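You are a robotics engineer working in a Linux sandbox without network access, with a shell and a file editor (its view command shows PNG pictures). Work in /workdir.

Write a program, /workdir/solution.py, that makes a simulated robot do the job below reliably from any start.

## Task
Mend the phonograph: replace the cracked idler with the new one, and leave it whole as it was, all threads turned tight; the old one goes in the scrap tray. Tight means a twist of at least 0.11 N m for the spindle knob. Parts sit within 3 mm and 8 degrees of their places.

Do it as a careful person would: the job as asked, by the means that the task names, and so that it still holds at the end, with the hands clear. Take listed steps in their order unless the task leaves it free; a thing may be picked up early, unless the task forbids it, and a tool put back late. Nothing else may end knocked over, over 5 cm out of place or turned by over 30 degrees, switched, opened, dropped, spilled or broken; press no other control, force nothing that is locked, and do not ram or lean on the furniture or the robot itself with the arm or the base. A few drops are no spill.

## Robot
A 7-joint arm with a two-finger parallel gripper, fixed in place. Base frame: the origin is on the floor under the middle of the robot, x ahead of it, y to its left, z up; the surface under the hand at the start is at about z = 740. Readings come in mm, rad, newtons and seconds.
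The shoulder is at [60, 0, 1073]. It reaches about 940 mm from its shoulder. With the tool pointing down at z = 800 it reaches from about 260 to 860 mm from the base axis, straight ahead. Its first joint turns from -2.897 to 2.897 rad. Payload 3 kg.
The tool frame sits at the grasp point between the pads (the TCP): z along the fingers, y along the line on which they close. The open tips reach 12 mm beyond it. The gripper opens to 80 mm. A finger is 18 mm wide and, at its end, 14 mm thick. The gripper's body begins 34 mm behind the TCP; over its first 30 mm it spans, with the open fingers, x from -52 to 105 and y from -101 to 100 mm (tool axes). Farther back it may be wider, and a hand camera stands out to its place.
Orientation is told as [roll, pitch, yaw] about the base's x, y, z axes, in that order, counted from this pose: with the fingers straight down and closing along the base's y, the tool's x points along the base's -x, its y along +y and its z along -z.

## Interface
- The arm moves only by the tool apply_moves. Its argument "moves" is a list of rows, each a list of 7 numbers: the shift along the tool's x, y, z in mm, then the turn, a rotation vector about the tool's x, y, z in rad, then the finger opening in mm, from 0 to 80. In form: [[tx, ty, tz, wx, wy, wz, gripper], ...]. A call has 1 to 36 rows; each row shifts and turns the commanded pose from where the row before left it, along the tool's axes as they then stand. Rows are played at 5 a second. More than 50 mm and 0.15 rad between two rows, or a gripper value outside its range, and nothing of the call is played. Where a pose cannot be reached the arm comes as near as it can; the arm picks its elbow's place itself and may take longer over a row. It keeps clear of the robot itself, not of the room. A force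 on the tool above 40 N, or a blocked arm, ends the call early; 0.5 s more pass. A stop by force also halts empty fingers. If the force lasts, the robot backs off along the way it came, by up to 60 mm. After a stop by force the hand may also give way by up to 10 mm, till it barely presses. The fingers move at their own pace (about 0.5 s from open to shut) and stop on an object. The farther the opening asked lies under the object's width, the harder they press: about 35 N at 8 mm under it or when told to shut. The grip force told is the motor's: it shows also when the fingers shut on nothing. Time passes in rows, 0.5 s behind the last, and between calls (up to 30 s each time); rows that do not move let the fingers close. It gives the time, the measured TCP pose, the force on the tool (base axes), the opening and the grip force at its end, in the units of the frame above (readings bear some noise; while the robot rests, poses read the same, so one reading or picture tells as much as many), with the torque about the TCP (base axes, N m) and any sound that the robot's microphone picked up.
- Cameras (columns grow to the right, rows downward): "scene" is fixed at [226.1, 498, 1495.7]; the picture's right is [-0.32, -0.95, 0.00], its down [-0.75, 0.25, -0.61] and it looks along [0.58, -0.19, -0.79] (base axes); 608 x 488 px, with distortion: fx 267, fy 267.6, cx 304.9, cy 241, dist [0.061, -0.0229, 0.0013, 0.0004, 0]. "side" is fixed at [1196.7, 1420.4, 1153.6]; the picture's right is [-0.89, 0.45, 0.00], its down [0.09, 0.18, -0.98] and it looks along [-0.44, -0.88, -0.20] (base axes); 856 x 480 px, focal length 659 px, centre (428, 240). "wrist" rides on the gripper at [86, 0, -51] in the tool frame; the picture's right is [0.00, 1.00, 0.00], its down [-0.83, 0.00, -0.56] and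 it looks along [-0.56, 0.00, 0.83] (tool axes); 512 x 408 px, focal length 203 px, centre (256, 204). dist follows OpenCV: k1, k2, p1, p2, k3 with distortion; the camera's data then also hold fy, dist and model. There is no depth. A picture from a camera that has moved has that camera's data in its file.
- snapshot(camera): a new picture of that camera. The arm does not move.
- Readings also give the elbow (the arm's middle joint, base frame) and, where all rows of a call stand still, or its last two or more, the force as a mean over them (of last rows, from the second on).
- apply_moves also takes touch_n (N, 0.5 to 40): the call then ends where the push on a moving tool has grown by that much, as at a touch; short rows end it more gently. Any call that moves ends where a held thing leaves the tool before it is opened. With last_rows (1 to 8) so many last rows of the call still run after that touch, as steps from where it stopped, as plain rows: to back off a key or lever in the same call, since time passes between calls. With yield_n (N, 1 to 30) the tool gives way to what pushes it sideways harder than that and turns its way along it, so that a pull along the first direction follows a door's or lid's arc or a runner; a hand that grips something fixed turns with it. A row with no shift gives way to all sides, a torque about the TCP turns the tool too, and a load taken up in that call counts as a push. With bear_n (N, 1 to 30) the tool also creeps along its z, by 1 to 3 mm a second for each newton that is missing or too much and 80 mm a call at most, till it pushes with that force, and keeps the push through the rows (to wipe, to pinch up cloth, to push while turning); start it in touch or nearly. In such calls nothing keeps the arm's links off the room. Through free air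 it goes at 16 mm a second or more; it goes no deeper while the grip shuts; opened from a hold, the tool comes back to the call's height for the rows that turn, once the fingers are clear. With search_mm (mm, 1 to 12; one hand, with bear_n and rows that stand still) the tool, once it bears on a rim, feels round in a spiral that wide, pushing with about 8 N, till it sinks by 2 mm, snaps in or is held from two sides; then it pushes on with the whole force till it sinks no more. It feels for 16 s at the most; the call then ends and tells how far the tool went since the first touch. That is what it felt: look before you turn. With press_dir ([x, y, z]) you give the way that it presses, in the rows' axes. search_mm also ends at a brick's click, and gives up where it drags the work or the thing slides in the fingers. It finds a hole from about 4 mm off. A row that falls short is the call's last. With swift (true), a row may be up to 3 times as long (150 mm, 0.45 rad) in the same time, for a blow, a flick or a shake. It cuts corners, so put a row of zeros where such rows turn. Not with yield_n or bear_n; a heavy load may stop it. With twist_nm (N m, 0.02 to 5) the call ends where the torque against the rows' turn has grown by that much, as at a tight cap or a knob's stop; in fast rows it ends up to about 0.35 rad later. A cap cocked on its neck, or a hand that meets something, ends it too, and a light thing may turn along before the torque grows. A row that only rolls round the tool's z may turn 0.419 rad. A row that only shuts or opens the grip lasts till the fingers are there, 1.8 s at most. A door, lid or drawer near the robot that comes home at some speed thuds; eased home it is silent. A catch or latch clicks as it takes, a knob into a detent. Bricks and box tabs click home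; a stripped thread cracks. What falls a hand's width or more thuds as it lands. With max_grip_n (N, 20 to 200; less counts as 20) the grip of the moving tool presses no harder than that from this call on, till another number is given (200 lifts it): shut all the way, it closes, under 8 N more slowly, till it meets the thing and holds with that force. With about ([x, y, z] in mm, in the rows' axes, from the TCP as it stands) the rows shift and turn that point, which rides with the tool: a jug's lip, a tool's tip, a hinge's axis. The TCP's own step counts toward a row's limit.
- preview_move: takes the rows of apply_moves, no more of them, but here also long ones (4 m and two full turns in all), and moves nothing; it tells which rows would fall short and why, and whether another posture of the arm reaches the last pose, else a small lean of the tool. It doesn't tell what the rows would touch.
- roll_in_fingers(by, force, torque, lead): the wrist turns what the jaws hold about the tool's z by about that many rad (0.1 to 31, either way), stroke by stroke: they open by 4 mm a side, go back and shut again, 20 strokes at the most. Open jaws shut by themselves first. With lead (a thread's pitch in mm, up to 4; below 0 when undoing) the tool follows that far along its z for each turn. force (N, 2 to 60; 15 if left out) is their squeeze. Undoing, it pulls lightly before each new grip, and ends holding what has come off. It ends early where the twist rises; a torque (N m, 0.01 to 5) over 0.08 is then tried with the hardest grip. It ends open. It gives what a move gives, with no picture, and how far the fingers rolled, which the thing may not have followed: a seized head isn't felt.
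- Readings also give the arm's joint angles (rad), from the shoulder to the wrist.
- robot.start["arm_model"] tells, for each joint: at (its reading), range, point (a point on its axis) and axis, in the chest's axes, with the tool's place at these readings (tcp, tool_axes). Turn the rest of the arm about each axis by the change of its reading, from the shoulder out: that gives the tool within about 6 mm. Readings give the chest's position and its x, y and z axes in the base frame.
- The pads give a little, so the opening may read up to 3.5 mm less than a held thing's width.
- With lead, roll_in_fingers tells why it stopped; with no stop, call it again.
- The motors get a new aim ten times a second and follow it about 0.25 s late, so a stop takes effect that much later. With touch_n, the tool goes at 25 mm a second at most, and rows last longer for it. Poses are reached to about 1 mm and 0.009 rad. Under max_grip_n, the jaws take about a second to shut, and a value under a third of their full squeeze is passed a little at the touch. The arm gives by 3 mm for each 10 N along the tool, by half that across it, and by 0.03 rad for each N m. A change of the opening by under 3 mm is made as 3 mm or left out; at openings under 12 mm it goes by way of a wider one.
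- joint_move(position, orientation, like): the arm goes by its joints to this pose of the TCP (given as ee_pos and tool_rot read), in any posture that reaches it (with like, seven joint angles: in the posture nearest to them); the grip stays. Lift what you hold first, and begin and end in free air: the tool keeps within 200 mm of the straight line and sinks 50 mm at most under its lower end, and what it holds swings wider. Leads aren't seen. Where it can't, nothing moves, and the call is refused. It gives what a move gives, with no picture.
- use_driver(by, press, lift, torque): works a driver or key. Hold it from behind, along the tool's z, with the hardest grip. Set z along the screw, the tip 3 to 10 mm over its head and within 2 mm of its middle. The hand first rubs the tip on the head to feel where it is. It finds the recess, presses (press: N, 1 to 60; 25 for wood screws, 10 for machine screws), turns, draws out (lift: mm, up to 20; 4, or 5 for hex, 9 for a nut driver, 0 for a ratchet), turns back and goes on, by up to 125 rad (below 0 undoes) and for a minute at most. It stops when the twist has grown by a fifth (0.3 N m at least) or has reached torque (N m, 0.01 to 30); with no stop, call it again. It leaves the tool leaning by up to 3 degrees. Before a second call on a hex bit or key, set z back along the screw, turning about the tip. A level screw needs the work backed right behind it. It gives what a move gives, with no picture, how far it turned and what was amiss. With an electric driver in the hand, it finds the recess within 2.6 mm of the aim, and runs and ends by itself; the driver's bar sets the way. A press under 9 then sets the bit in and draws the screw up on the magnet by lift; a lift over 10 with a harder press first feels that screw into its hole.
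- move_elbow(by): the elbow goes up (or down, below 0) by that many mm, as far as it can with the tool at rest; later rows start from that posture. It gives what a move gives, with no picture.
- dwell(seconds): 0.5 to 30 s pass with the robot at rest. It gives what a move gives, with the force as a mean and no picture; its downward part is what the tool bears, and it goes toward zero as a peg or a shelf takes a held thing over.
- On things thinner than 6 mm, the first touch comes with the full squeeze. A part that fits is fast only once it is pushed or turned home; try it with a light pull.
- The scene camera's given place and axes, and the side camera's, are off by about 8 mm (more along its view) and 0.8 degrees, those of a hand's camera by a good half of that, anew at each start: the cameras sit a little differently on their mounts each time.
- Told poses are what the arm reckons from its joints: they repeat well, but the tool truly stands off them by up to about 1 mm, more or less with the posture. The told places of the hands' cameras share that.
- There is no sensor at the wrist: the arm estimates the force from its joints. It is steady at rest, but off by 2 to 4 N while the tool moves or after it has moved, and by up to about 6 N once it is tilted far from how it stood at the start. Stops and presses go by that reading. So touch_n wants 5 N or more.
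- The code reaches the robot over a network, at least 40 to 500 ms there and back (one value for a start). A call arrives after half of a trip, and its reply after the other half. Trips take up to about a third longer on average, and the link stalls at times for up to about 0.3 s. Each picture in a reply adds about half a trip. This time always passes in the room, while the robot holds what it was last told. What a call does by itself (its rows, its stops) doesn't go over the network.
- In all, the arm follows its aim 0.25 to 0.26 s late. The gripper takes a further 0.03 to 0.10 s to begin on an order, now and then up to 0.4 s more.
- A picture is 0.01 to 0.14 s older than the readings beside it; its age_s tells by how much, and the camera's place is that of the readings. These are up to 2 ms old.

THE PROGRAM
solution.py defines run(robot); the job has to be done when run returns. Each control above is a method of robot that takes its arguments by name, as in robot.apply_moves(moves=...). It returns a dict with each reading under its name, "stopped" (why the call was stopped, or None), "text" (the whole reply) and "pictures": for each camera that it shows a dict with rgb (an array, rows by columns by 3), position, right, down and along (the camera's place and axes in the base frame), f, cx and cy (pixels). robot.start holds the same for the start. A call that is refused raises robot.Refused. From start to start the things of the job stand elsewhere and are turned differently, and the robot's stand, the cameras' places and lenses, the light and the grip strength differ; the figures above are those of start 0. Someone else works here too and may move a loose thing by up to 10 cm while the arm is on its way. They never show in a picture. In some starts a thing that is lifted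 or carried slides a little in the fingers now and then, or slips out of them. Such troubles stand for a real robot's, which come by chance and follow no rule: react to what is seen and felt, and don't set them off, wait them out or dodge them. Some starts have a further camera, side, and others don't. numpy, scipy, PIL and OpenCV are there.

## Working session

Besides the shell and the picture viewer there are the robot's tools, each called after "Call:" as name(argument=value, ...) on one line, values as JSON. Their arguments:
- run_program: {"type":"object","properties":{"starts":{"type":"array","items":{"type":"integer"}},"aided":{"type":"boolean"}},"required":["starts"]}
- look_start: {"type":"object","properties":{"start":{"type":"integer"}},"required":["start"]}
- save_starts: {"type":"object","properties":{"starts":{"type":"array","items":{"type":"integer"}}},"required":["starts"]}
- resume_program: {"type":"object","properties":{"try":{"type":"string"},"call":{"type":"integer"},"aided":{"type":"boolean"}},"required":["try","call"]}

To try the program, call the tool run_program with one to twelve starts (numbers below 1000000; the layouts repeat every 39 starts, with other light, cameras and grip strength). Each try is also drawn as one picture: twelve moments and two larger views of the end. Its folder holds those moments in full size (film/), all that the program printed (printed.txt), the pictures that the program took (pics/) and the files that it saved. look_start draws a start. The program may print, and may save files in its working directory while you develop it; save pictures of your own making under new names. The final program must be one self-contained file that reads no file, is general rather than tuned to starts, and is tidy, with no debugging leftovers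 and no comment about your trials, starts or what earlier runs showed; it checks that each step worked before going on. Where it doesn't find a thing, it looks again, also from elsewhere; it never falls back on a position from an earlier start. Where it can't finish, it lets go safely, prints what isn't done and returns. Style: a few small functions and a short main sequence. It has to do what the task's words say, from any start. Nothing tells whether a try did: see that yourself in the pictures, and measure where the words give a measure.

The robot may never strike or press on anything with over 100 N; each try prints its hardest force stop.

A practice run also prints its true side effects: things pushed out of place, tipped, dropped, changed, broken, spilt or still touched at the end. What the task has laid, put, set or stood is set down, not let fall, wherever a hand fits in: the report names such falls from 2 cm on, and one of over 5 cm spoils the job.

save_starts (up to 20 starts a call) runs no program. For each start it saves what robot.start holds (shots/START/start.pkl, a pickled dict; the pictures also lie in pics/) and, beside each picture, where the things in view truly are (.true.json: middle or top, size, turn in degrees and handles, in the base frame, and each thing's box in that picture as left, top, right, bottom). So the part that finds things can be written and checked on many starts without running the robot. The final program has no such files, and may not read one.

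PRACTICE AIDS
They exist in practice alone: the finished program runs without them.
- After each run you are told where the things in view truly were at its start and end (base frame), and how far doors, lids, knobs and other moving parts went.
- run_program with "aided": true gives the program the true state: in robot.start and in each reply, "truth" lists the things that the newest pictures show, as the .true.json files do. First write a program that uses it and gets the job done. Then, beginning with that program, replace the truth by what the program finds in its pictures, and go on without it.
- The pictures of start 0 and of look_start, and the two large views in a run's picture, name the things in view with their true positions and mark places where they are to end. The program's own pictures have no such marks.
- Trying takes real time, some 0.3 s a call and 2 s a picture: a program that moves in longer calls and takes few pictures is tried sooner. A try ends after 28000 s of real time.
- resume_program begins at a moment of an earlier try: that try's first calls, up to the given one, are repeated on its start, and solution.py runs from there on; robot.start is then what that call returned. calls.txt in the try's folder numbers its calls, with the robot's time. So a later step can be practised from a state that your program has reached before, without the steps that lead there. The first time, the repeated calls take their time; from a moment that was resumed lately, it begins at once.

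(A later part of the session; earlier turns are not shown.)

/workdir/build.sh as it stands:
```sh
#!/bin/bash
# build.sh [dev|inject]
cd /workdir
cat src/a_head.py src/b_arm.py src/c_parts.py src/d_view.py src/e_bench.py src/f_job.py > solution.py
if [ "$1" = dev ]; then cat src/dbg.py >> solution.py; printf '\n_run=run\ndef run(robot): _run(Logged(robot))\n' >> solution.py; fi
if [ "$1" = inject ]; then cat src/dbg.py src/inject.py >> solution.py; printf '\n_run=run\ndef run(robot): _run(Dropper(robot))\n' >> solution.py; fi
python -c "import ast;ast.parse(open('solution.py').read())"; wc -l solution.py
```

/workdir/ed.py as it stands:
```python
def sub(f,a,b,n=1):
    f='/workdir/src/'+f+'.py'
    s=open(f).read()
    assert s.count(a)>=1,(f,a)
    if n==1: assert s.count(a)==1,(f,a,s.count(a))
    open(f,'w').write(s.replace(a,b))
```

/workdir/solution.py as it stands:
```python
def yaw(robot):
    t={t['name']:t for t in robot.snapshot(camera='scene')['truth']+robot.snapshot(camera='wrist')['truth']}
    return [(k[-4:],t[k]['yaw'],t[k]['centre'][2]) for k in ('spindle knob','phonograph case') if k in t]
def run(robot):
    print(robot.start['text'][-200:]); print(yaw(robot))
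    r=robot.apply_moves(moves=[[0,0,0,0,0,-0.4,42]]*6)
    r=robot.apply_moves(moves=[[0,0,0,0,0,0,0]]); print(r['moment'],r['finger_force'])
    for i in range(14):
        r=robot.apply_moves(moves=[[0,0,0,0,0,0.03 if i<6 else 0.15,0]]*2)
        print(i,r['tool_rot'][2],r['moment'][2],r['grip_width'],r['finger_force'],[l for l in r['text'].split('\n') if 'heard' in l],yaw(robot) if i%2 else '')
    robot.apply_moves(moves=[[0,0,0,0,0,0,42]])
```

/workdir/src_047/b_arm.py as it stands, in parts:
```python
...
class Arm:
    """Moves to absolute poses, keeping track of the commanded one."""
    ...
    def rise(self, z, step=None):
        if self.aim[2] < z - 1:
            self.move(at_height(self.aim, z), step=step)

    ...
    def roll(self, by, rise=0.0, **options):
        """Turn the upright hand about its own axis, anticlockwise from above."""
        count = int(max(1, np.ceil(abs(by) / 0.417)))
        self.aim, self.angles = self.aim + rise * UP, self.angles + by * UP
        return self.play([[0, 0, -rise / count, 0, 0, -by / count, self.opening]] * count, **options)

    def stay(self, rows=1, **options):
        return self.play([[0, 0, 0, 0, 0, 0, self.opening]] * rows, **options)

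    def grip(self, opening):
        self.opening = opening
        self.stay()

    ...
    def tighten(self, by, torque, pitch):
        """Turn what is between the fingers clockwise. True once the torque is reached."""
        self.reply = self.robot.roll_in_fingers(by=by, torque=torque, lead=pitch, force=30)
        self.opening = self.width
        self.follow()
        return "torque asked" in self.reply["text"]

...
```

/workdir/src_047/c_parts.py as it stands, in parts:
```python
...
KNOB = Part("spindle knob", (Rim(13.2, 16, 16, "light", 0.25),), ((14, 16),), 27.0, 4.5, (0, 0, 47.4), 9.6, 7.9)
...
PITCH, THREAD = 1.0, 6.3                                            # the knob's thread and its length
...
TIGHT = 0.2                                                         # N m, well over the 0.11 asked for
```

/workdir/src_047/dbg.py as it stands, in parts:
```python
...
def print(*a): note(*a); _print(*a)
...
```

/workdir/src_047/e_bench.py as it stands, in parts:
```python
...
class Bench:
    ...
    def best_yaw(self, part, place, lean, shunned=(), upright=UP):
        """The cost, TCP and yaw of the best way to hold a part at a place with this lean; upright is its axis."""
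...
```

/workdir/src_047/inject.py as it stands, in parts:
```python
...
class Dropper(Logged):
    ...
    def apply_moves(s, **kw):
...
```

Call:
resume_program(try="049_start2014", call=234, aided=true)

```text
start 2014: the program ran to its end; ended at 512 s after 33 calls; force stops 0; side effects: none; picture: runs/051_start2014/film.png
truly, at the start (base frame, mm): phonograph case middle [658.0, 182.0, 797.0], turned 89.0 degrees; new idler middle [667.0, 385.0, 753.0], turned 90.0 degrees; phonograph platter middle [652.0, 142.0, 814.0], turned 89.0 degrees; spindle knob middle [652.0, 142.0, 844.0], turned 89.0 degrees; scrap tray top [597.0, 505.0, 753.0], turned 90.0 degrees; phonograph leaflet middle [372.0, 175.0, 873.0], turned 90.0 degrees; project board middle [637.0, 175.0, 744.0], turned 90.0 degrees; scrap tray middle [597.0, 505.0, 761.0], turned 90.0 degrees
truly, at the end (base frame, mm): phonograph case middle [657.0, 182.0, 797.0], turned 89.0 degrees; new idler middle [694.0, 183.0, 797.0], turned -179.0 degrees; phonograph platter middle [652.0, 142.0, 814.0], turned 86.0 degrees; spindle knob middle [651.0, 142.0, 844.0], turned -38.0 degrees; cracked idler middle [597.0, 504.0, 757.0], turned -139.0 degrees; scrap tray top [597.0, 505.0, 753.0], turned 90.0 degrees; project board middle [637.0, 175.0, 744.0], turned 90.0 degrees; phonograph leaflet middle [372.0, 175.0, 873.0], turned 90.0 degrees; scrap tray middle [597.0, 505.0, 761.0], turned 90.0 degrees
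13.1]
chest position: [-0.2, -0.1, 1072.9]
chest axes: [[1.0, 0.0, 0.0], [0.0, 1.0, 0.0], [0.0, 0.0, 1.0]]
fingers rolled: 0.035
strokes: 2
stopped: the twist at the wrist rose to the torque asked for
[('knob', -33.0, 845.0), ('case', 89.0, 797.0)]
[0.09, -0.13, -0.08] 27.1
0 -3.096 0.09 26.5 27.1 [] 
1 3.128 0.2 26.5 26.9 [] [('knob', -38.0, 844.0), ('case', 89.0, 797.0)]
2 3.069 0.25 26.7 26.6 [] 
3 3.009 0.22 26.9 27.0 [] [('knob', -38.0, 844.0), ('case', 89.0, 797.0)]
4 2.949 0.18 26.9 27.0 [] 
5 2.888 0.17 27.1 26.9 [] [('knob', -38.0, 844.0), ('case', 89.0, 797.0)]
6 2.579 0.08 26.9 26.8 [] 
7 2.286 0.26 27.1 26.7 [] [('knob', -38.0, 844.0), ('case', 89.0, 797.0)]
8 1.979 -0.01 27.1 26.5 [] 
9 1.688 0.34 26.9 27.2 [] [('knob', -39.0, 844.0), ('case', 89.0, 797.0)]
10 1.386 -0.08 27.1 27.7 [] 
11 1.087 0.28 26.9 26.9 [] [('knob', -38.0, 844.0), ('case', 89.0, 797.0)]
12 0.782 0.01 27.1 26.8 [] 
13 0.492 0.24 26.9 26.6 [] [('knob', -39.0, 844.0), ('case', 89.0, 797.0)]
```

```bash
cd /workdir && cp solution_047.bak solution.py && md5sum solution.py
```

```text
2d5d928923dfffcab8d4ba79b8fd13c7  solution.py
```

```bash
cd /workdir && cat > solution.py <<'E'
import numpy as np
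def yaw(robot):
    t={t['name']:t for t in robot.snapshot(camera='wrist')['truth']}
    if 'spindle knob' not in t: t={t['name']:t for t in robot.snapshot(camera='scene')['truth']}
    k=t['spindle knob']; return k['yaw'],k['centre'][2],k['foot_top_z']
def sweep(robot,step,n):
    out=[]
    for i in range(n):
        r=robot.apply_moves(moves=[[0,0,0,0,0,step,0]]+[[0,0,0,0,0,0,0]]*2)
        y=yaw(robot); out.append(f"{np.degrees(r['tool_rot'][2]):.1f}:M{r['moment'][2]}:k{y[0]:.0f}/{y[1]:.0f}")
    print('CW' if step>0 else 'CCW',' '.join(out))
def run(robot):
    t={t['name']:t for t in robot.snapshot(camera='wrist')['truth']}; print(t.get('spindle knob'))
    r=robot.apply_moves(moves=[[0,0,0,0,0,0,0]]); print(r['moment'],r['finger_force'],yaw(robot))
    sweep(robot,-0.015,10); sweep(robot,0.015,26); 
    r=robot.apply_moves(moves=[[0,0,0,0,0,0,40]]); print('open',r['moment'],yaw(robot))
    r=robot.apply_moves(moves=[[0,0,0,0,0,0,0]]); print('shut',r['moment'],yaw(robot))
    sweep(robot,-0.015,18)
    robot.apply_moves(moves=[[0,0,0,0,0,0,42]])
E
cp solution.py probe_sweep.py
```

```text
(no output)
```

Call:
resume_program(try="049_start2014", call=234, aided=true)

```text
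start 2014: the program ran to its end; ended at 602 s after 116 calls; force stops 0; side effects: none; picture: runs/052_start2014/film.png
truly, at the start (base frame, mm): phonograph case middle [658.0, 182.0, 797.0], turned 89.0 degrees; new idler middle [667.0, 385.0, 753.0], turned 90.0 degrees; phonograph platter middle [652.0, 142.0, 814.0], turned 89.0 degrees; spindle knob middle [652.0, 142.0, 844.0], turned 89.0 degrees; scrap tray top [597.0, 505.0, 753.0], turned 90.0 degrees; phonograph leaflet middle [372.0, 175.0, 873.0], turned 90.0 degrees; project board middle [637.0, 175.0, 744.0], turned 90.0 degrees; scrap tray middle [597.0, 505.0, 761.0], turned 90.0 degrees
truly, at the end (base frame, mm): phonograph case middle [657.0, 182.0, 797.0], turned 89.0 degrees; phonograph platter middle [652.0, 142.0, 814.0], turned 86.0 degrees; spindle knob middle [651.0, 142.0, 845.0], turned -25.0 degrees; cracked idler middle [597.0, 504.0, 757.0], turned -139.0 degrees; scrap tray top [597.0, 505.0, 753.0], turned 90.0 degrees; project board middle [637.0, 175.0, 744.0], turned 90.0 degrees; phonograph leaflet middle [372.0, 175.0, 873.0], turned 90.0 degrees; scrap tray middle [597.0, 505.0, 761.0], turned 90.0 degrees
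{'name': 'spindle knob', 'centre': [651.0, 142.0, 845.0], 'size': [28.0, 28.0, 16.0], 'yaw': -33.0, 'tilt': 0, 'foot_top_z': [837.0, 853.0]}
[0.17, 0.03, -0.1] 27.0 (-33.0, 845.0, [837.0, 853.0])
CCW 48.6:M-0.3:k-32/845 49.5:M-0.29:k-32/845 50.2:M-0.28:k-31/845 51.2:M-0.26:k-30/845 51.9:M-0.26:k-29/845 53.0:M-0.3:k-28/845 53.7:M-0.31:k-27/845 54.8:M-0.28:k-26/845 55.5:M-0.3:k-25/845 56.3:M-0.3:k-25/845
CW 55.9:M-0.06:k-25/845 55.2:M0.01:k-26/845 54.4:M0.01:k-27/845 53.4:M0.09:k-27/845 52.5:M0.04:k-27/845 51.6:M0.01:k-27/845 50.7:M0.01:k-27/845 50.2:M0.07:k-27/845 49.3:M0.1:k-28/845 48.3:M0.11:k-28/845 47.4:M0.12:k-29/845 46.5:M0.15:k-29/845 45.9:M0.17:k-30/845 45.1:M0.21:k-30/845 44.2:M0.21:k-31/845 43.3:M0.28:k-32/845 42.6:M0.29:k-32/845 41.6:M0.32:k-33/845 40.9:M0.25:k-34/845 39.9:M0.23:k-34/845 39.1:M0.17:k-35/844 38.2:M0.19:k-36/844 37.3:M0.19:k-37/844 36.5:M0.15:k-37/844 35.6:M0.18:k-38/844 34.8:M0.21:k-38/844
open [-0.08, -0.07, -0.01] (-38.0, 844.0, [836.0, 852.0])
shut [-0.09, -0.09, -0.02] (-38.0, 844.0, [836.0, 853.0])
CCW 34.9:M-0.21:k-38/844 35.6:M-0.2:k-37/844 36.4:M-0.2:k-36/844 37.4:M-0.19:k-35/844 38.2:M-0.11:k-35/844 39.1:M-0.15:k-34/845 39.9:M-0.18:k-33/845 40.8:M-0.16:k-32/845 41.8:M-0.08:k-32/845 42.7:M-0.14:k-31/845 43.6:M-0.05:k-30/845 44.3:M-0.1:k-30/845 45.3:M-0.11:k-29/845 46.1:M-0.08:k-28/845 46.9:M-0.12:k-27/845 47.6:M-0.14:k-27/845 48.6:M-0.11:k-26/845 49.6:M-0.11:k-25/845
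```

Call:
resume_program(try="049_start2017", call=225, aided=true)

```text
start 2017: the program ran to its end; ended at 534 s after 116 calls; force stops 0; side effects: none; picture: runs/053_start2017/film.png
truly, at the start (base frame, mm): phonograph case middle [679.0, 141.0, 797.0], turned 97.0 degrees; new idler middle [717.0, 335.0, 753.0], turned 90.0 degrees; phonograph platter middle [679.0, 100.0, 814.0], turned 97.0 degrees; spindle knob middle [679.0, 100.0, 844.0], turned 97.0 degrees; scrap tray top [647.0, 455.0, 753.0], turned 90.0 degrees; phonograph leaflet middle [422.0, 125.0, 873.0], turned 90.0 degrees
truly, at the end (base frame, mm): phonograph case middle [679.0, 140.0, 797.0], turned 97.0 degrees; phonograph platter middle [679.0, 100.0, 814.0], turned 97.0 degrees; spindle knob middle [679.0, 100.0, 845.0], turned 82.0 degrees; cracked idler middle [647.0, 456.0, 757.0], turned 51.0 degrees; scrap tray top [647.0, 455.0, 753.0], turned 90.0 degrees; project board middle [687.0, 125.0, 744.0], turned 90.0 degrees; phonograph leaflet middle [422.0, 125.0, 873.0], turned 90.0 degrees; scrap tray middle [647.0, 455.0, 761.0], turned 90.0 degrees
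{'name': 'spindle knob', 'centre': [679.0, 100.0, 844.0], 'size': [28.0, 28.0, 16.0], 'yaw': 73.0, 'tilt': 0, 'foot_top_z': [836.0, 852.0]}
[-0.04, 0.3, -0.1] 38.2 (73.0, 844.0, [836.0, 852.0])
CCW 37.8:M-0.25:k73/844 38.7:M-0.23:k74/844 39.5:M-0.24:k74/844 40.3:M-0.3:k75/845 41.2:M-0.29:k76/845 42.0:M-0.33:k77/845 43.2:M-0.37:k78/845 43.9:M-0.37:k79/845 44.8:M-0.34:k79/845 45.5:M-0.29:k80/845
CW 45.2:M-0.01:k80/845 44.5:M0.02:k80/845 43.7:M0.01:k79/845 42.7:M-0.06:k78/845 41.9:M0.0:k78/845 41.0:M-0.02:k77/845 40.2:M0.06:k77/845 39.3:M0.04:k76/845 38.5:M0.04:k75/845 37.7:M-0.04:k75/845 36.7:M0.06:k74/844 35.9:M0.12:k74/844 35.0:M0.1:k73/844 34.2:M0.06:k73/844 33.3:M0.03:k72/844 32.4:M0.07:k71/844 32.0:M0.26:k71/844 31.2:M0.34:k71/844 30.4:M0.4:k71/844 29.5:M0.42:k71/844 28.6:M0.43:k71/844 27.8:M0.42:k71/844 26.9:M0.36:k71/844 26.1:M0.31:k71/844 25.2:M0.29:k71/844 24.4:M0.38:k71/844
open [-0.01, 0.18, -0.14] (71.0, 844.0, [836.0, 852.0])
shut [-0.02, 0.19, -0.12] (71.0, 844.0, [836.0, 853.0])
CCW 24.1:M-0.32:k72/844 25.1:M-0.27:k72/844 26.0:M-0.25:k72/844 26.7:M-0.36:k72/844 27.5:M-0.32:k73/844 28.3:M-0.27:k74/844 29.1:M-0.27:k74/844 30.0:M-0.27:k75/845 30.7:M-0.25:k76/845 32.0:M-0.31:k77/845 32.8:M-0.3:k77/845 33.6:M-0.28:k78/845 34.4:M-0.29:k78/845 35.2:M-0.32:k79/845 36.2:M-0.31:k80/845 37.0:M-0.29:k80/845 37.8:M-0.26:k81/845 38.7:M-0.25:k82/845
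```

```bash
cd /workdir && cp solution_047.bak solution.py && md5sum solution.py
```

```text
2d5d928923dfffcab8d4ba79b8fd13c7  solution.py
```

```bash
cd /workdir && cat > solution.py <<'E'
import numpy as np
def yaw(robot):
    t={t['name']:t for t in robot.snapshot(camera='wrist')['truth']}
    k=t['spindle knob']; return k['yaw'],k['centre'][2]
def sweep(robot,step,n,w,rep=3):
    out=[]
    for i in range(n):
        m=[robot.apply_moves(moves=[[0,0,0,0,0,step,w]])['moment'][2] for j in range(rep)]
        y=yaw(robot) if w==0 else (0,0); out.append(f"k{y[0]:.0f}:{np.mean(m):.2f}")
    print('CW' if step>0 else 'CCW',w,' '.join(out))
def run(robot):
    sweep(robot,-0.03,14,42); sweep(robot,0.03,14,42)
    r=robot.apply_moves(moves=[[0,0,0,0,0,0,0]]); print(r['moment'],r['finger_force'],yaw(robot))
    sweep(robot,-0.03,14,0); sweep(robot,0.03,18,0)
    robot.apply_moves(moves=[[0,0,0,0,0,0,42]]); print(yaw(robot))
    for i in range(3):
        r=robot.roll_in_fingers(by=6,torque=0.2,lead=1,force=30); print(r['text'][-110:].replace('\n','|'),yaw(robot))
E
cp solution.py probe_sweep2.py
```

```text
(no output)
```

Call:
resume_program(try="049_start2014", call=234, aided=true)

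```text
start 2014: the program ran to its end; ended at 741 s after 222 calls; force stops 0; side effects: none; picture: runs/054_start2014/film.png
truly, at the start (base frame, mm): phonograph case middle [658.0, 182.0, 797.0], turned 89.0 degrees; new idler middle [667.0, 385.0, 753.0], turned 90.0 degrees; phonograph platter middle [652.0, 142.0, 814.0], turned 89.0 degrees; spindle knob middle [652.0, 142.0, 844.0], turned 89.0 degrees; scrap tray top [597.0, 505.0, 753.0], turned 90.0 degrees; phonograph leaflet middle [372.0, 175.0, 873.0], turned 90.0 degrees; project board middle [637.0, 175.0, 744.0], turned 90.0 degrees; scrap tray middle [597.0, 505.0, 761.0], turned 90.0 degrees
truly, at the end (base frame, mm): phonograph case middle [657.0, 182.0, 797.0], turned 89.0 degrees; phonograph platter middle [652.0, 142.0, 814.0], turned 86.0 degrees; spindle knob middle [651.0, 142.0, 845.0], turned -34.0 degrees; cracked idler middle [597.0, 504.0, 757.0], turned -139.0 degrees; scrap tray top [597.0, 505.0, 753.0], turned 90.0 degrees; project board middle [637.0, 175.0, 744.0], turned 90.0 degrees; phonograph leaflet middle [372.0, 175.0, 873.0], turned 90.0 degrees; scrap tray middle [597.0, 505.0, 761.0], turned 90.0 degrees
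CCW 42 k0:-0.01 k0:0.06 k0:-0.01 k0:-0.06 k0:-0.01 k0:-0.02 k0:-0.05 k0:-0.08 k0:-0.06 k0:-0.02 k0:-0.04 k0:-0.08 k0:-0.06 k0:0.01
CW 42 k0:0.05 k0:0.02 k0:-0.03 k0:-0.02 k0:0.03 k0:-0.00 k0:-0.07 k0:-0.09 k0:-0.10 k0:-0.12 k0:-0.09 k0:-0.08 k0:-0.14 k0:-0.06
[0.1, 0.01, -0.12] 27.2 (-33.0, 845.0)
CCW 0 k-28:-0.32 k-23:-0.24 k-18:-0.21 k-12:-0.17 k-7:-0.15 k-2:-0.19 k3:-0.20 k8:-0.20 k13:-0.11 k19:-0.13 k24:-0.10 k29:-0.11 k34:-0.08 k40:-0.06
CW 0 k35:-0.04 k30:0.02 k25:0.04 k20:0.01 k15:-0.04 k9:0.00 k4:-0.08 k-1:-0.09 k-6:-0.04 k-11:-0.01 k-16:0.00 k-21:0.01 k-23:-0.00 k-28:0.05 k-33:0.14 k-37:0.22 k-39:0.40 k-39:0.47
(-38.0, 844.0)
[0.0, 0.0, 1.0]]|fingers rolled: 0.017|strokes: 2|stopped: the twist at the wrist rose to the torque asked for (-35.0, 844.0)
[0.0, 0.0, 1.0]]|fingers rolled: 0.035|strokes: 2|stopped: the twist at the wrist rose to the torque asked for (-36.0, 844.0)
[0.0, 0.0, 1.0]]|fingers rolled: 0.035|strokes: 2|stopped: the twist at the wrist rose to the torque asked for (-34.0, 845.0)
```

Call:
resume_program(try="049_start2017", call=225, aided=true)

```text
start 2017: the program ran to its end; ended at 663 s after 222 calls; force stops 0; side effects: none; picture: runs/055_start2017/film.png
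truly, at the start (base frame, mm): phonograph case middle [679.0, 141.0, 797.0], turned 97.0 degrees; new idler middle [717.0, 335.0, 753.0], turned 90.0 degrees; phonograph platter middle [679.0, 100.0, 814.0], turned 97.0 degrees; spindle knob middle [679.0, 100.0, 844.0], turned 97.0 degrees; scrap tray top [647.0, 455.0, 753.0], turned 90.0 degrees; phonograph leaflet middle [422.0, 125.0, 873.0], turned 90.0 degrees
truly, at the end (base frame, mm): phonograph case middle [679.0, 140.0, 797.0], turned 97.0 degrees; phonograph platter middle [679.0, 100.0, 814.0], turned 97.0 degrees; spindle knob middle [679.0, 100.0, 844.0], turned 71.0 degrees; cracked idler middle [647.0, 456.0, 757.0], turned 51.0 degrees; scrap tray top [647.0, 455.0, 753.0], turned 90.0 degrees; project board middle [687.0, 125.0, 744.0], turned 90.0 degrees; phonograph leaflet middle [422.0, 125.0, 873.0], turned 90.0 degrees; scrap tray middle [647.0, 455.0, 761.0], turned 90.0 degrees
CCW 42 k0:-0.15 k0:-0.18 k0:-0.23 k0:-0.25 k0:-0.24 k0:-0.15 k0:-0.16 k0:-0.23 k0:-0.17 k0:-0.08 k0:-0.18 k0:-0.15 k0:-0.05 k0:0.01
CW 42 k0:-0.09 k0:-0.14 k0:-0.19 k0:-0.18 k0:-0.14 k0:-0.12 k0:-0.12 k0:-0.12 k0:-0.04 k0:-0.12 k0:-0.17 k0:-0.24 k0:-0.28 k0:-0.13
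[-0.03, 0.17, -0.12] 37.8 (73.0, 844.0)
CCW 0 k77:-0.28 k82:-0.26 k88:-0.27 k93:-0.22 k98:-0.18 k104:-0.17 k109:-0.08 k115:-0.02 k120:-0.06 k126:-0.05 k131:-0.10 k136:-0.14 k142:-0.23 k146:-0.15
CW 0 k142:-0.17 k137:-0.19 k132:-0.11 k127:-0.05 k122:0.01 k116:-0.08 k111:-0.14 k106:-0.11 k101:-0.08 k96:-0.17 k91:-0.15 k86:-0.10 k80:0.01 k76:0.08 k71:0.08 k71:0.31 k71:0.36 k71:0.27
(71.0, 844.0)
[0.0, 0.0, 1.0]]|fingers rolled: 0.035|strokes: 2|stopped: the twist at the wrist rose to the torque asked for (73.0, 844.0)
[0.0, 0.0, 1.0]]|fingers rolled: 0.035|strokes: 2|stopped: the twist at the wrist rose to the torque asked for (73.0, 844.0)
[0.0, 0.0, 1.0]]|fingers rolled: 0.035|strokes: 2|stopped: the twist at the wrist rose to the torque asked for (71.0, 844.0)
```

```bash
cd /workdir && cp solution_047.bak solution.py && md5sum solution.py
```

```text
2d5d928923dfffcab8d4ba79b8fd13c7  solution.py
```

```bash
cd /workdir && python - <<'E'
from ed import sub
sub('b_arm','''    def raise_elbow(self):''','''    def snug(self):
        """Take up what `tighten` eases off as it ends: a short slow turn, the fingers sliding at the thread's end."""
        opening, self.opening = self.opening, 0.0
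        self.stay(2, max_grip_n=30)
        self.roll(-0.25, step=0.025)
        self.grip(opening)

    def raise_elbow(self):''')
sub('b_arm','''    def roll(self, by, rise=0.0, **options):''','''    def roll(self, by, rise=0.0, step=0.417, **options):''')
sub('b_arm','''np.ceil(abs(by) / 0.417)''','''np.ceil(abs(by) / step)''')
sub('f_job','''for _ in range(4))
    arm.rise(low + 25)''','''for _ in range(4))
    arm.snug()
    arm.rise(low + 25)''')
sub('e_bench','''            options.append((cost + (self.best_yaw(part, self.seats[part], lean)[0] if for_seat else 0), tcp, yaw, lean))
''','''            if for_seat:
                cost += 20 * (lean > 0) if part is KNOB else self.best_yaw(part, self.seats[part], lean)[0]
            options.append((cost, tcp, yaw, lean))
''')
sub('f_job','for_seat=part is not KNOB','for_seat=True')
E
./build.sh; awk 'length>120' solution.py
cat >> solution.py <<'E'
def yaw(robot):
    t={t['name']:t for t in robot.snapshot(camera='wrist')['truth']}
    k=t['spindle knob']; return k['yaw'],k['centre'][2]
def run(robot):
    arm=Arm(robot); print(yaw(robot))
    for i in range(6):
        arm.snug(); a=yaw(robot); arm.roll(0.33); t=arm.tighten(6.0,TIGHT,PITCH); print('snug',a,'tighten',t,yaw(robot))
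E
```

```text
997 solution.py
```

Call:
resume_program(try="049_start2014", call=234, aided=true)

```text
start 2014: the program ran to its end; ended at 597 s after 43 calls; force stops 0; side effects: none; picture: runs/056_start2014/film.png
truly, at the start (base frame, mm): phonograph case middle [658.0, 182.0, 797.0], turned 89.0 degrees; new idler middle [667.0, 385.0, 753.0], turned 90.0 degrees; phonograph platter middle [652.0, 142.0, 814.0], turned 89.0 degrees; spindle knob middle [652.0, 142.0, 844.0], turned 89.0 degrees; scrap tray top [597.0, 505.0, 753.0], turned 90.0 degrees; phonograph leaflet middle [372.0, 175.0, 873.0], turned 90.0 degrees; project board middle [637.0, 175.0, 744.0], turned 90.0 degrees; scrap tray middle [597.0, 505.0, 761.0], turned 90.0 degrees
truly, at the end (base frame, mm): phonograph case middle [657.0, 182.0, 797.0], turned 89.0 degrees; phonograph platter middle [652.0, 142.0, 814.0], turned 86.0 degrees; spindle knob middle [651.0, 142.0, 844.0], turned -36.0 degrees; cracked idler middle [597.0, 504.0, 757.0], turned -139.0 degrees; scrap tray top [597.0, 505.0, 753.0], turned 90.0 degrees; project board middle [637.0, 175.0, 744.0], turned 90.0 degrees; phonograph leaflet middle [372.0, 175.0, 873.0], turned 90.0 degrees; scrap tray middle [597.0, 505.0, 761.0], turned 90.0 degrees
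(-33.0, 845.0)
snug (-38.0, 844.0) tighten True (-35.0, 844.0)
snug (-38.0, 844.0) tighten True (-36.0, 844.0)
snug (-38.0, 844.0) tighten True (-37.0, 844.0)
snug (-38.0, 844.0) tighten True (-36.0, 844.0)
snug (-38.0, 844.0) tighten True (-36.0, 844.0)
snug (-38.0, 844.0) tighten True (-36.0, 844.0)
```

Call:
resume_program(try="049_start2017", call=225, aided=true)

```text
start 2017: the program ran to its end; ended at 545 s after 43 calls; force stops 0; side effects: none; picture: runs/057_start2017/film.png
truly, at the start (base frame, mm): phonograph case middle [679.0, 141.0, 797.0], turned 97.0 degrees; new idler middle [717.0, 335.0, 753.0], turned 90.0 degrees; phonograph platter middle [679.0, 100.0, 814.0], turned 97.0 degrees; spindle knob middle [679.0, 100.0, 844.0], turned 97.0 degrees; scrap tray top [647.0, 455.0, 753.0], turned 90.0 degrees; phonograph leaflet middle [422.0, 125.0, 873.0], turned 90.0 degrees
truly, at the end (base frame, mm): phonograph case middle [679.0, 140.0, 797.0], turned 97.0 degrees; phonograph platter middle [679.0, 100.0, 814.0], turned 97.0 degrees; spindle knob middle [679.0, 100.0, 844.0], turned 73.0 degrees; cracked idler middle [647.0, 456.0, 757.0], turned 51.0 degrees; scrap tray top [647.0, 455.0, 753.0], turned 90.0 degrees; project board middle [687.0, 125.0, 744.0], turned 90.0 degrees; phonograph leaflet middle [422.0, 125.0, 873.0], turned 90.0 degrees; scrap tray middle [647.0, 455.0, 761.0], turned 90.0 degrees
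(73.0, 844.0)
snug (71.0, 844.0) tighten True (73.0, 844.0)
snug (71.0, 844.0) tighten True (72.0, 844.0)
snug (71.0, 844.0) tighten True (73.0, 844.0)
snug (71.0, 844.0) tighten True (73.0, 844.0)
snug (71.0, 844.0) tighten True (72.0, 844.0)
snug (71.0, 844.0) tighten True (73.0, 844.0)
```

Call:
resume_program(try="047_start2008", call=227, aided=true)

```text
start 2008: the program ran to its end; ended at 544 s after 43 calls; force stops 0; side effects: none; picture: runs/058_start2008/film.png
truly, at the start (base frame, mm): phonograph case middle [718.0, 128.0, 797.0], turned 87.0 degrees; new idler middle [767.0, 335.0, 753.0], turned 90.0 degrees; phonograph platter middle [711.0, 88.0, 814.0], turned 87.0 degrees; spindle knob middle [711.0, 88.0, 844.0], turned 87.0 degrees; scrap tray top [697.0, 455.0, 753.0], turned 90.0 degrees; phonograph leaflet middle [472.0, 125.0, 873.0], turned 90.0 degrees
truly, at the end (base frame, mm): phonograph case middle [717.0, 128.0, 797.0], turned 87.0 degrees; phonograph platter middle [710.0, 89.0, 814.0], turned 80.0 degrees; spindle knob middle [710.0, 88.0, 844.0], turned -71.0 degrees; cracked idler middle [696.0, 455.0, 757.0], turned -135.0 degrees; scrap tray top [697.0, 455.0, 753.0], turned 90.0 degrees; project board middle [737.0, 125.0, 744.0], turned 90.0 degrees; phonograph leaflet middle [472.0, 125.0, 873.0], turned 90.0 degrees; scrap tray middle [697.0, 455.0, 761.0], turned 90.0 degrees
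(-69.0, 844.0)
snug (-71.0, 844.0) tighten True (-71.0, 844.0)
snug (-71.0, 844.0) tighten True (-71.0, 844.0)
snug (-71.0, 844.0) tighten True (-71.0, 844.0)
snug (-71.0, 844.0) tighten True (-71.0, 844.0)
snug (-71.0, 844.0) tighten True (-71.0, 844.0)
snug (-71.0, 844.0) tighten True (-71.0, 844.0)
```

```bash
cd /workdir && ./build.sh && md5sum solution.py
```

```text
997 solution.py
7ede1220b0aa5259d4b7a7ba648093ae  solution.py
```

```bash
cd /workdir && cp -r src src_059 && cp solution.py solution_059.bak && md5sum solution.py && grep -n -i -E "truth|pickle|open\(|start [0-9]" solution.py; grep -n -A24 "^def screw_on" solution.py; grep -n -A7 "def snug" solution.py
```

```text
7ede1220b0aa5259d4b7a7ba648093ae  solution.py
939:def screw_on(hands, part):
940-    """Start the knob on its thread, run it down with a light grip, and turn it tight."""
941-    arm, bench = hands.arm, hands.bench
942-    low = bench.seats[part][2] + part.hold + TIPS
943-    take(hands, part)
944-    if hands.lean:
945-        raise Trouble("the knob has to be taken with the hand upright")
946-    hands.slip_on(part)
947-    arm.roll(bearing(arm.aim) + YAW_SPAN[0] - arm.angles[2], bear_n=5)
948-    hands.release(bench.seats[part])
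949-    hands.confirm(part)
950-    turn_knob(hands, low + THREAD, -1, bear_n=5)
951-    for z in np.arange(low + THREAD - STROKE_RISE, low + STROKE_RISE / 2, -STROKE_RISE):
952-        turn_knob(hands, z, -1, opening=part.width - 2)
953-    arm.grip(part.width + SPARE)
954-    arm.roll(2.7)
955-    arm.move(at_height(bench.seats[part], low), arm.angles[2])
956-    tight = any(arm.tighten(6.0, TIGHT, PITCH) for _ in range(4))
957-    arm.snug()
958-    arm.rise(low + 25)
959-    top = bench.seats[part] + part.height * UP
960-    if abs(hands.touch_top(top) - top[2]) > 1.5 or not tight:
961-        raise Trouble("the knob is not screwed down tight")
962-
963-
221:    def snug(self):
222-        """Take up what `tighten` eases off as it ends: a short slow turn, the fingers sliding at the thread's end."""
223-        opening, self.opening = self.opening, 0.0
224-        self.stay(2, max_grip_n=30)
225-        self.roll(-0.25, step=0.025)
226-        self.grip(opening)
227-
228-    def raise_elbow(self):
```

Call:
run_program(starts=[2025,2026,2027,2028,2029,2030,2031,2032,2033,2034,2035,2036])

```text
start 2025: the program ran to its end; ended at 469 s after 262 calls; force stops 0; side effects: none; picture: runs/059_start2025/film.png
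truly, at the start (base frame, mm): phonograph case middle [714.0, 90.0, 797.0], turned 90.0 degrees; new idler middle [717.0, 285.0, 753.0], turned 90.0 degrees; phonograph platter middle [709.0, 49.0, 814.0], turned 90.0 degrees; spindle knob middle [709.0, 50.0, 844.0], turned 90.0 degrees; scrap tray top [647.0, 405.0, 753.0], turned 90.0 degrees; phonograph leaflet middle [422.0, 75.0, 873.0], turned 90.0 degrees; project board middle [687.0, 75.0, 744.0], turned 90.0 degrees; scrap tray middle [647.0, 405.0, 761.0], turned 90.0 degrees
truly, at the end (base frame, mm): phonograph case middle [714.0, 90.0, 797.0], turned 90.0 degrees; new idler middle [750.0, 92.0, 797.0], turned -157.0 degrees; phonograph platter middle [709.0, 50.0, 814.0], turned 86.0 degrees; spindle knob middle [709.0, 50.0, 844.0], turned -32.0 degrees; cracked idler middle [646.0, 406.0, 757.0], turned 50.0 degrees; scrap tray top [647.0, 405.0, 753.0], turned 90.0 degrees; project board middle [687.0, 75.0, 744.0], turned 90.0 degrees; phonograph leaflet middle [422.0, 75.0, 873.0], turned 90.0 degrees; scrap tray middle [647.0, 405.0, 761.0], turned 90.0 degrees
the new idler slipped out of the fingers; trying again
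The phonograph is mended.

start 2026: the program ran to its end; ended at 500 s after 264 calls; force stops 0; side effects: none; picture: runs/059_start2026/film.png
truly, at the start (base frame, mm): phonograph case middle [637.0, 125.0, 797.0], turned 90.0 degrees; new idler middle [667.0, 335.0, 753.0], turned 90.0 degrees; phonograph platter middle [632.0, 85.0, 814.0], turned 90.0 degrees; spindle knob middle [632.0, 85.0, 844.0], turned 90.0 degrees; scrap tray top [597.0, 455.0, 753.0], turned 90.0 degrees; phonograph leaflet middle [372.0, 125.0, 873.0], turned 90.0 degrees; project board middle [637.0, 125.0, 744.0], turned 90.0 degrees
truly, at the end (base frame, mm): phonograph case middle [637.0, 125.0, 797.0], turned 90.0 degrees; new idler middle [674.0, 126.0, 797.0], turned 172.0 degrees; phonograph platter middle [632.0, 86.0, 814.0], turned 86.0 degrees; spindle knob middle [631.0, 85.0, 844.0], turned -29.0 degrees; cracked idler middle [597.0, 454.0, 757.0], turned -136.0 degrees; scrap tray top [597.0, 455.0, 753.0], turned 90.0 degrees; project board middle [637.0, 125.0, 744.0], turned 90.0 degrees; phonograph leaflet middle [372.0, 125.0, 873.0], turned 90.0 degrees; scrap tray middle [597.0, 455.0, 761.0], turned 90.0 degrees
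the new idler slipped out of the fingers; trying again
The phonograph is mended.

start 2027: the program ran to its end; ended at 450 s after 238 calls; force stops 0; side effects: none; picture: runs/059_start2027/film.png
truly, at the start (base frame, mm): phonograph case middle [637.0, 125.0, 797.0], turned 90.0 degrees; new idler middle [667.0, 335.0, 753.0], turned 90.0 degrees; phonograph platter middle [632.0, 85.0, 814.0], turned 90.0 degrees; spindle knob middle [632.0, 85.0, 844.0], turned 90.0 degrees; scrap tray top [597.0, 455.0, 753.0], turned 90.0 degrees; phonograph leaflet middle [372.0, 125.0, 873.0], turned 90.0 degrees; project board middle [637.0, 125.0, 744.0], turned 90.0 degrees; scrap tray middle [597.0, 455.0, 761.0], turned 90.0 degrees
truly, at the end (base frame, mm): phonograph case middle [636.0, 125.0, 797.0], turned 90.0 degrees; new idler middle [673.0, 127.0, 797.0], turned 170.0 degrees; phonograph platter middle [631.0, 86.0, 814.0], turned 89.0 degrees; spindle knob middle [630.0, 85.0, 844.0], turned -33.0 degrees; cracked idler middle [596.0, 457.0, 757.0], turned 118.0 degrees; scrap tray top [597.0, 455.0, 753.0], turned 90.0 degrees; project board middle [637.0, 125.0, 744.0], turned 90.0 degrees; phonograph leaflet middle [372.0, 125.0, 873.0], turned 90.0 degrees; scrap tray middle [597.0, 455.0, 761.0], turned 90.0 degrees; red t-shirt middle [414.0, -136.0, 626.0], its own corners (two of the hem, then the upper outer ends) [[482.0, -134.0, 597.0], [423.0, -138.0, 596.0], [381.0, -38.0, 596.0], [468.0, -211.0, 596.0]], the middle of its top edge [313.0, -126.0, 597.0], 20% lying open
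The phonograph is mended.

start 2028: the program ran to its end; ended at 475 s after 246 calls; force stops 0; side effects: none; picture: runs/059_start2028/film.png
truly, at the start (base frame, mm): phonograph case middle [630.0, 284.0, 797.0], turned 94.0 degrees; new idler middle [667.0, 485.0, 753.0], turned 90.0 degrees; phonograph platter middle [628.0, 243.0, 814.0], turned 94.0 degrees; spindle knob middle [628.0, 243.0, 844.0], turned 94.0 degrees; scrap tray top [597.0, 605.0, 753.0], turned 90.0 degrees
truly, at the end (base frame, mm): phonograph case middle [630.0, 283.0, 797.0], turned 94.0 degrees; new idler middle [668.0, 288.0, 797.0], turned -178.0 degrees; phonograph platter middle [629.0, 243.0, 814.0], turned 95.0 degrees; spindle knob middle [628.0, 243.0, 844.0], turned -26.0 degrees; cracked idler middle [598.0, 606.0, 757.0], turned -71.0 degrees; scrap tray top [597.0, 605.0, 753.0], turned 90.0 degrees; project board middle [637.0, 275.0, 744.0], turned 90.0 degrees; phonograph leaflet middle [372.0, 275.0, 873.0], turned 90.0 degrees; scrap tray middle [597.0, 605.0, 761.0], turned 90.0 degrees
The phonograph is mended.

start 2029: the program ran to its end; ended at 450 s after 266 calls; force stops 0; side effects: none; picture: runs/059_start2029/film.png
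truly, at the start (base frame, mm): phonograph case middle [661.0, 275.0, 797.0], turned 92.0 degrees; new idler middle [667.0, 485.0, 753.0], turned 90.0 degrees; phonograph platter middle [657.0, 235.0, 814.0], turned 92.0 degrees; spindle knob middle [657.0, 235.0, 844.0], turned 92.0 degrees; scrap tray top [597.0, 605.0, 753.0], turned 90.0 degrees; phonograph leaflet middle [372.0, 275.0, 873.0], turned 90.0 degrees
truly, at the end (base frame, mm): phonograph case middle [661.0, 275.0, 797.0], turned 92.0 degrees; new idler middle [697.0, 278.0, 797.0], turned 177.0 degrees; phonograph platter middle [657.0, 234.0, 814.0], turned 93.0 degrees; spindle knob middle [657.0, 235.0, 844.0], turned -37.0 degrees; cracked idler middle [598.0, 606.0, 757.0], turned -74.0 degrees; scrap tray top [597.0, 605.0, 753.0], turned 90.0 degrees; project board middle [637.0, 275.0, 744.0], turned 90.0 degrees; phonograph leaflet middle [372.0, 275.0, 873.0], turned 90.0 degrees; scrap tray middle [597.0, 605.0, 761.0], turned 90.0 degrees
The phonograph is mended.

start 2030: the program ran to its end; ended at 484 s after 240 calls; force stops 0; side effects: none; picture: runs/059_start2030/film.png
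truly, at the start (base frame, mm): phonograph case middle [661.0, 134.0, 797.0], turned 87.0 degrees; new idler middle [667.0, 335.0, 753.0], turned 90.0 degrees; phonograph platter middle [654.0, 94.0, 814.0], turned 87.0 degrees; spindle knob middle [654.0, 94.0, 844.0], turned 87.0 degrees; scrap tray top [597.0, 455.0, 753.0], turned 90.0 degrees; phonograph leaflet middle [372.0, 125.0, 873.0], turned 90.0 degrees
truly, at the end (base frame, mm): phonograph case middle [661.0, 134.0, 797.0], turned 87.0 degrees; new idler middle [698.0, 134.0, 797.0], turned 176.0 degrees; phonograph platter middle [654.0, 94.0, 814.0], turned 81.0 degrees; spindle knob middle [654.0, 94.0, 844.0], turned -32.0 degrees; cracked idler middle [596.0, 456.0, 757.0], turned 40.0 degrees; scrap tray top [597.0, 455.0, 753.0], turned 90.0 degrees; project board middle [637.0, 125.0, 744.0], turned 90.0 degrees; phonograph leaflet middle [372.0, 125.0, 873.0], turned 90.0 degrees; scrap tray middle [597.0, 455.0, 761.0], turned 90.0 degrees
The phonograph is mended.

start 2031: the program ran to its end; ended at 446 s after 240 calls; force stops 0; side effects: none; picture: runs/059_start2031/film.png
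truly, at the start (base frame, mm): phonograph case middle [731.0, 181.0, 797.0], turned 94.0 degrees; new idler middle [767.0, 385.0, 753.0], turned 90.0 degrees; phonograph platter middle [729.0, 141.0, 814.0], turned 94.0 degrees; spindle knob middle [729.0, 141.0, 844.0], turned 94.0 degrees; scrap tray top [697.0, 505.0, 753.0], turned 90.0 degrees; phonograph leaflet middle [472.0, 175.0, 873.0], turned 90.0 degrees
truly, at the end (base frame, mm): phonograph case middle [731.0, 181.0, 797.0], turned 94.0 degrees; new idler middle [768.0, 186.0, 797.0], turned -69.0 degrees; phonograph platter middle [729.0, 142.0, 814.0], turned 94.0 degrees; spindle knob middle [729.0, 141.0, 844.0], turned -29.0 degrees; cracked idler middle [696.0, 505.0, 757.0], turned -66.0 degrees; scrap tray top [697.0, 505.0, 753.0], turned 90.0 degrees; project board middle [737.0, 175.0, 744.0], turned 90.0 degrees; phonograph leaflet middle [472.0, 175.0, 873.0], turned 90.0 degrees; scrap tray middle [697.0, 505.0, 761.0], turned 90.0 degrees
The phonograph is mended.

start 2032: the program ran to its end; ended at 394 s after 244 calls; force stops 0; side effects: none; picture: runs/059_start2032/film.png
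truly, at the start (base frame, mm): phonograph case middle [704.0, 187.0, 797.0], turned 83.0 degrees; new idler middle [717.0, 385.0, 753.0], turned 90.0 degrees; phonograph platter middle [694.0, 148.0, 814.0], turned 83.0 degrees; spindle knob middle [694.0, 148.0, 844.0], turned 83.0 degrees; scrap tray top [647.0, 505.0, 753.0], turned 90.0 degrees; phonograph leaflet middle [422.0, 175.0, 873.0], turned 90.0 degrees; project board middle [687.0, 175.0, 744.0], turned 90.0 degrees
truly, at the end (base frame, mm): phonograph case middle [703.0, 187.0, 797.0], turned 83.0 degrees; new idler middle [740.0, 184.0, 797.0], turned -179.0 degrees; phonograph platter middle [693.0, 149.0, 814.0], turned 85.0 degrees; spindle knob middle [693.0, 148.0, 844.0], turned -35.0 degrees; cracked idler middle [645.0, 504.0, 757.0], turned 111.0 degrees; scrap tray top [647.0, 505.0, 753.0], turned 90.0 degrees; project board middle [687.0, 175.0, 744.0], turned 90.0 degrees; phonograph leaflet middle [422.0, 175.0, 873.0], turned 90.0 degrees; scrap tray middle [647.0, 505.0, 761.0], turned 90.0 degrees
The phonograph is mended.

start 2033: the program ran to its end; ended at 406 s after 243 calls; force stops 0; side effects: none; picture: runs/059_start2033/film.png
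truly, at the start (base frame, mm): phonograph case middle [621.0, 240.0, 797.0], turned 85.0 degrees; new idler middle [667.0, 435.0, 753.0], turned 90.0 degrees; phonograph platter middle [613.0, 200.0, 814.0], turned 85.0 degrees; spindle knob middle [613.0, 200.0, 844.0], turned 85.0 degrees; scrap tray top [597.0, 555.0, 753.0], turned 90.0 degrees; phonograph leaflet middle [372.0, 225.0, 873.0], turned 90.0 degrees; project board middle [637.0, 225.0, 744.0], turned 90.0 degrees
truly, at the end (base frame, mm): phonograph case middle [621.0, 240.0, 797.0], turned 84.0 degrees; new idler middle [658.0, 239.0, 797.0], turned 62.0 degrees; phonograph platter middle [612.0, 200.0, 814.0], turned 85.0 degrees; spindle knob middle [612.0, 201.0, 844.0], turned -35.0 degrees; cracked idler middle [597.0, 556.0, 757.0], turned -138.0 degrees; scrap tray top [597.0, 555.0, 753.0], turned 90.0 degrees; project board middle [637.0, 225.0, 744.0], turned 90.0 degrees; phonograph leaflet middle [372.0, 225.0, 873.0], turned 90.0 degrees; scrap tray middle [597.0, 555.0, 761.0], turned 90.0 degrees
The phonograph is mended.

start 2034: the program ran to its end; ended at 472 s after 237 calls; force stops 0; side effects: none; picture: runs/059_start2034/film.png
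truly, at the start (base frame, mm): phonograph case middle [610.0, 197.0, 797.0], turned 88.0 degrees; new idler middle [667.0, 385.0, 753.0], turned 90.0 degrees; phonograph platter middle [603.0, 157.0, 814.0], turned 88.0 degrees; spindle knob middle [603.0, 157.0, 844.0], turned 88.0 degrees; scrap tray top [597.0, 505.0, 753.0], turned 90.0 degrees; phonograph leaflet middle [372.0, 175.0, 873.0], turned 90.0 degrees
truly, at the end (base frame, mm): phonograph case middle [609.0, 196.0, 797.0], turned 88.0 degrees; new idler middle [646.0, 196.0, 797.0], turned -178.0 degrees; phonograph platter middle [603.0, 156.0, 814.0], turned 88.0 degrees; spindle knob middle [603.0, 156.0, 844.0], turned -28.0 degrees; cracked idler middle [596.0, 504.0, 757.0], turned 110.0 degrees; scrap tray top [597.0, 505.0, 753.0], turned 90.0 degrees; project board middle [637.0, 175.0, 744.0], turned 90.0 degrees; phonograph leaflet middle [372.0, 175.0, 873.0], turned 90.0 degrees; scrap tray middle [597.0, 505.0, 761.0], turned 90.0 degrees
The phonograph is mended.

start 2035: the program ran to its end; ended at 441 s after 263 calls; force stops 0; side effects: none; picture: runs/059_start2035/film.png
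truly, at the start (base frame, mm): phonograph case middle [626.0, 231.0, 797.0], turned 96.0 degrees; new idler middle [667.0, 435.0, 753.0], turned 90.0 degrees; phonograph platter middle [625.0, 190.0, 814.0], turned 96.0 degrees; spindle knob middle [625.0, 190.0, 844.0], turned 96.0 degrees; scrap tray top [597.0, 555.0, 753.0], turned 90.0 degrees; phonograph leaflet middle [372.0, 225.0, 873.0], turned 90.0 degrees
truly, at the end (base frame, mm): phonograph case middle [624.0, 229.0, 797.0], turned 95.0 degrees; new idler middle [661.0, 234.0, 797.0], turned -179.0 degrees; phonograph platter middle [622.0, 189.0, 814.0], turned 90.0 degrees; spindle knob middle [623.0, 189.0, 844.0], turned -24.0 degrees; cracked idler middle [597.0, 556.0, 757.0], turned 112.0 degrees; scrap tray top [597.0, 555.0, 753.0], turned 90.0 degrees; project board middle [637.0, 225.0, 744.0], turned 90.0 degrees; phonograph leaflet middle [372.0, 225.0, 873.0], turned 90.0 degrees; scrap tray middle [597.0, 555.0, 761.0], turned 90.0 degrees
the spindle knob does not go on its shaft; trying again
The phonograph is mended.

start 2036: the program ran to its end; ended at 472 s after 257 calls; force stops 0; side effects: none; picture: runs/059_start2036/film.png
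truly, at the start (base frame, mm): phonograph case middle [635.0, 285.0, 797.0], turned 99.0 degrees; new idler middle [667.0, 485.0, 753.0], turned 90.0 degrees; phonograph platter middle [636.0, 245.0, 814.0], turned 99.0 degrees; spindle knob middle [636.0, 245.0, 844.0], turned 99.0 degrees; scrap tray top [597.0, 605.0, 753.0], turned 90.0 degrees; phonograph leaflet middle [372.0, 275.0, 873.0], turned 90.0 degrees; project board middle [637.0, 275.0, 744.0], turned 90.0 degrees
truly, at the end (base frame, mm): phonograph case middle [634.0, 285.0, 797.0], turned 99.0 degrees; new idler middle [670.0, 293.0, 797.0], turned -172.0 degrees; phonograph platter middle [636.0, 245.0, 814.0], turned 95.0 degrees; spindle knob middle [635.0, 245.0, 844.0], turned -21.0 degrees; cracked idler middle [597.0, 607.0, 757.0], turned -72.0 degrees; scrap tray top [597.0, 605.0, 753.0], turned 90.0 degrees; project board middle [637.0, 275.0, 744.0], turned 90.0 degrees; phonograph leaflet middle [372.0, 275.0, 873.0], turned 90.0 degrees; scrap tray middle [597.0, 605.0, 761.0], turned 90.0 degrees
The phonograph is mended.
```

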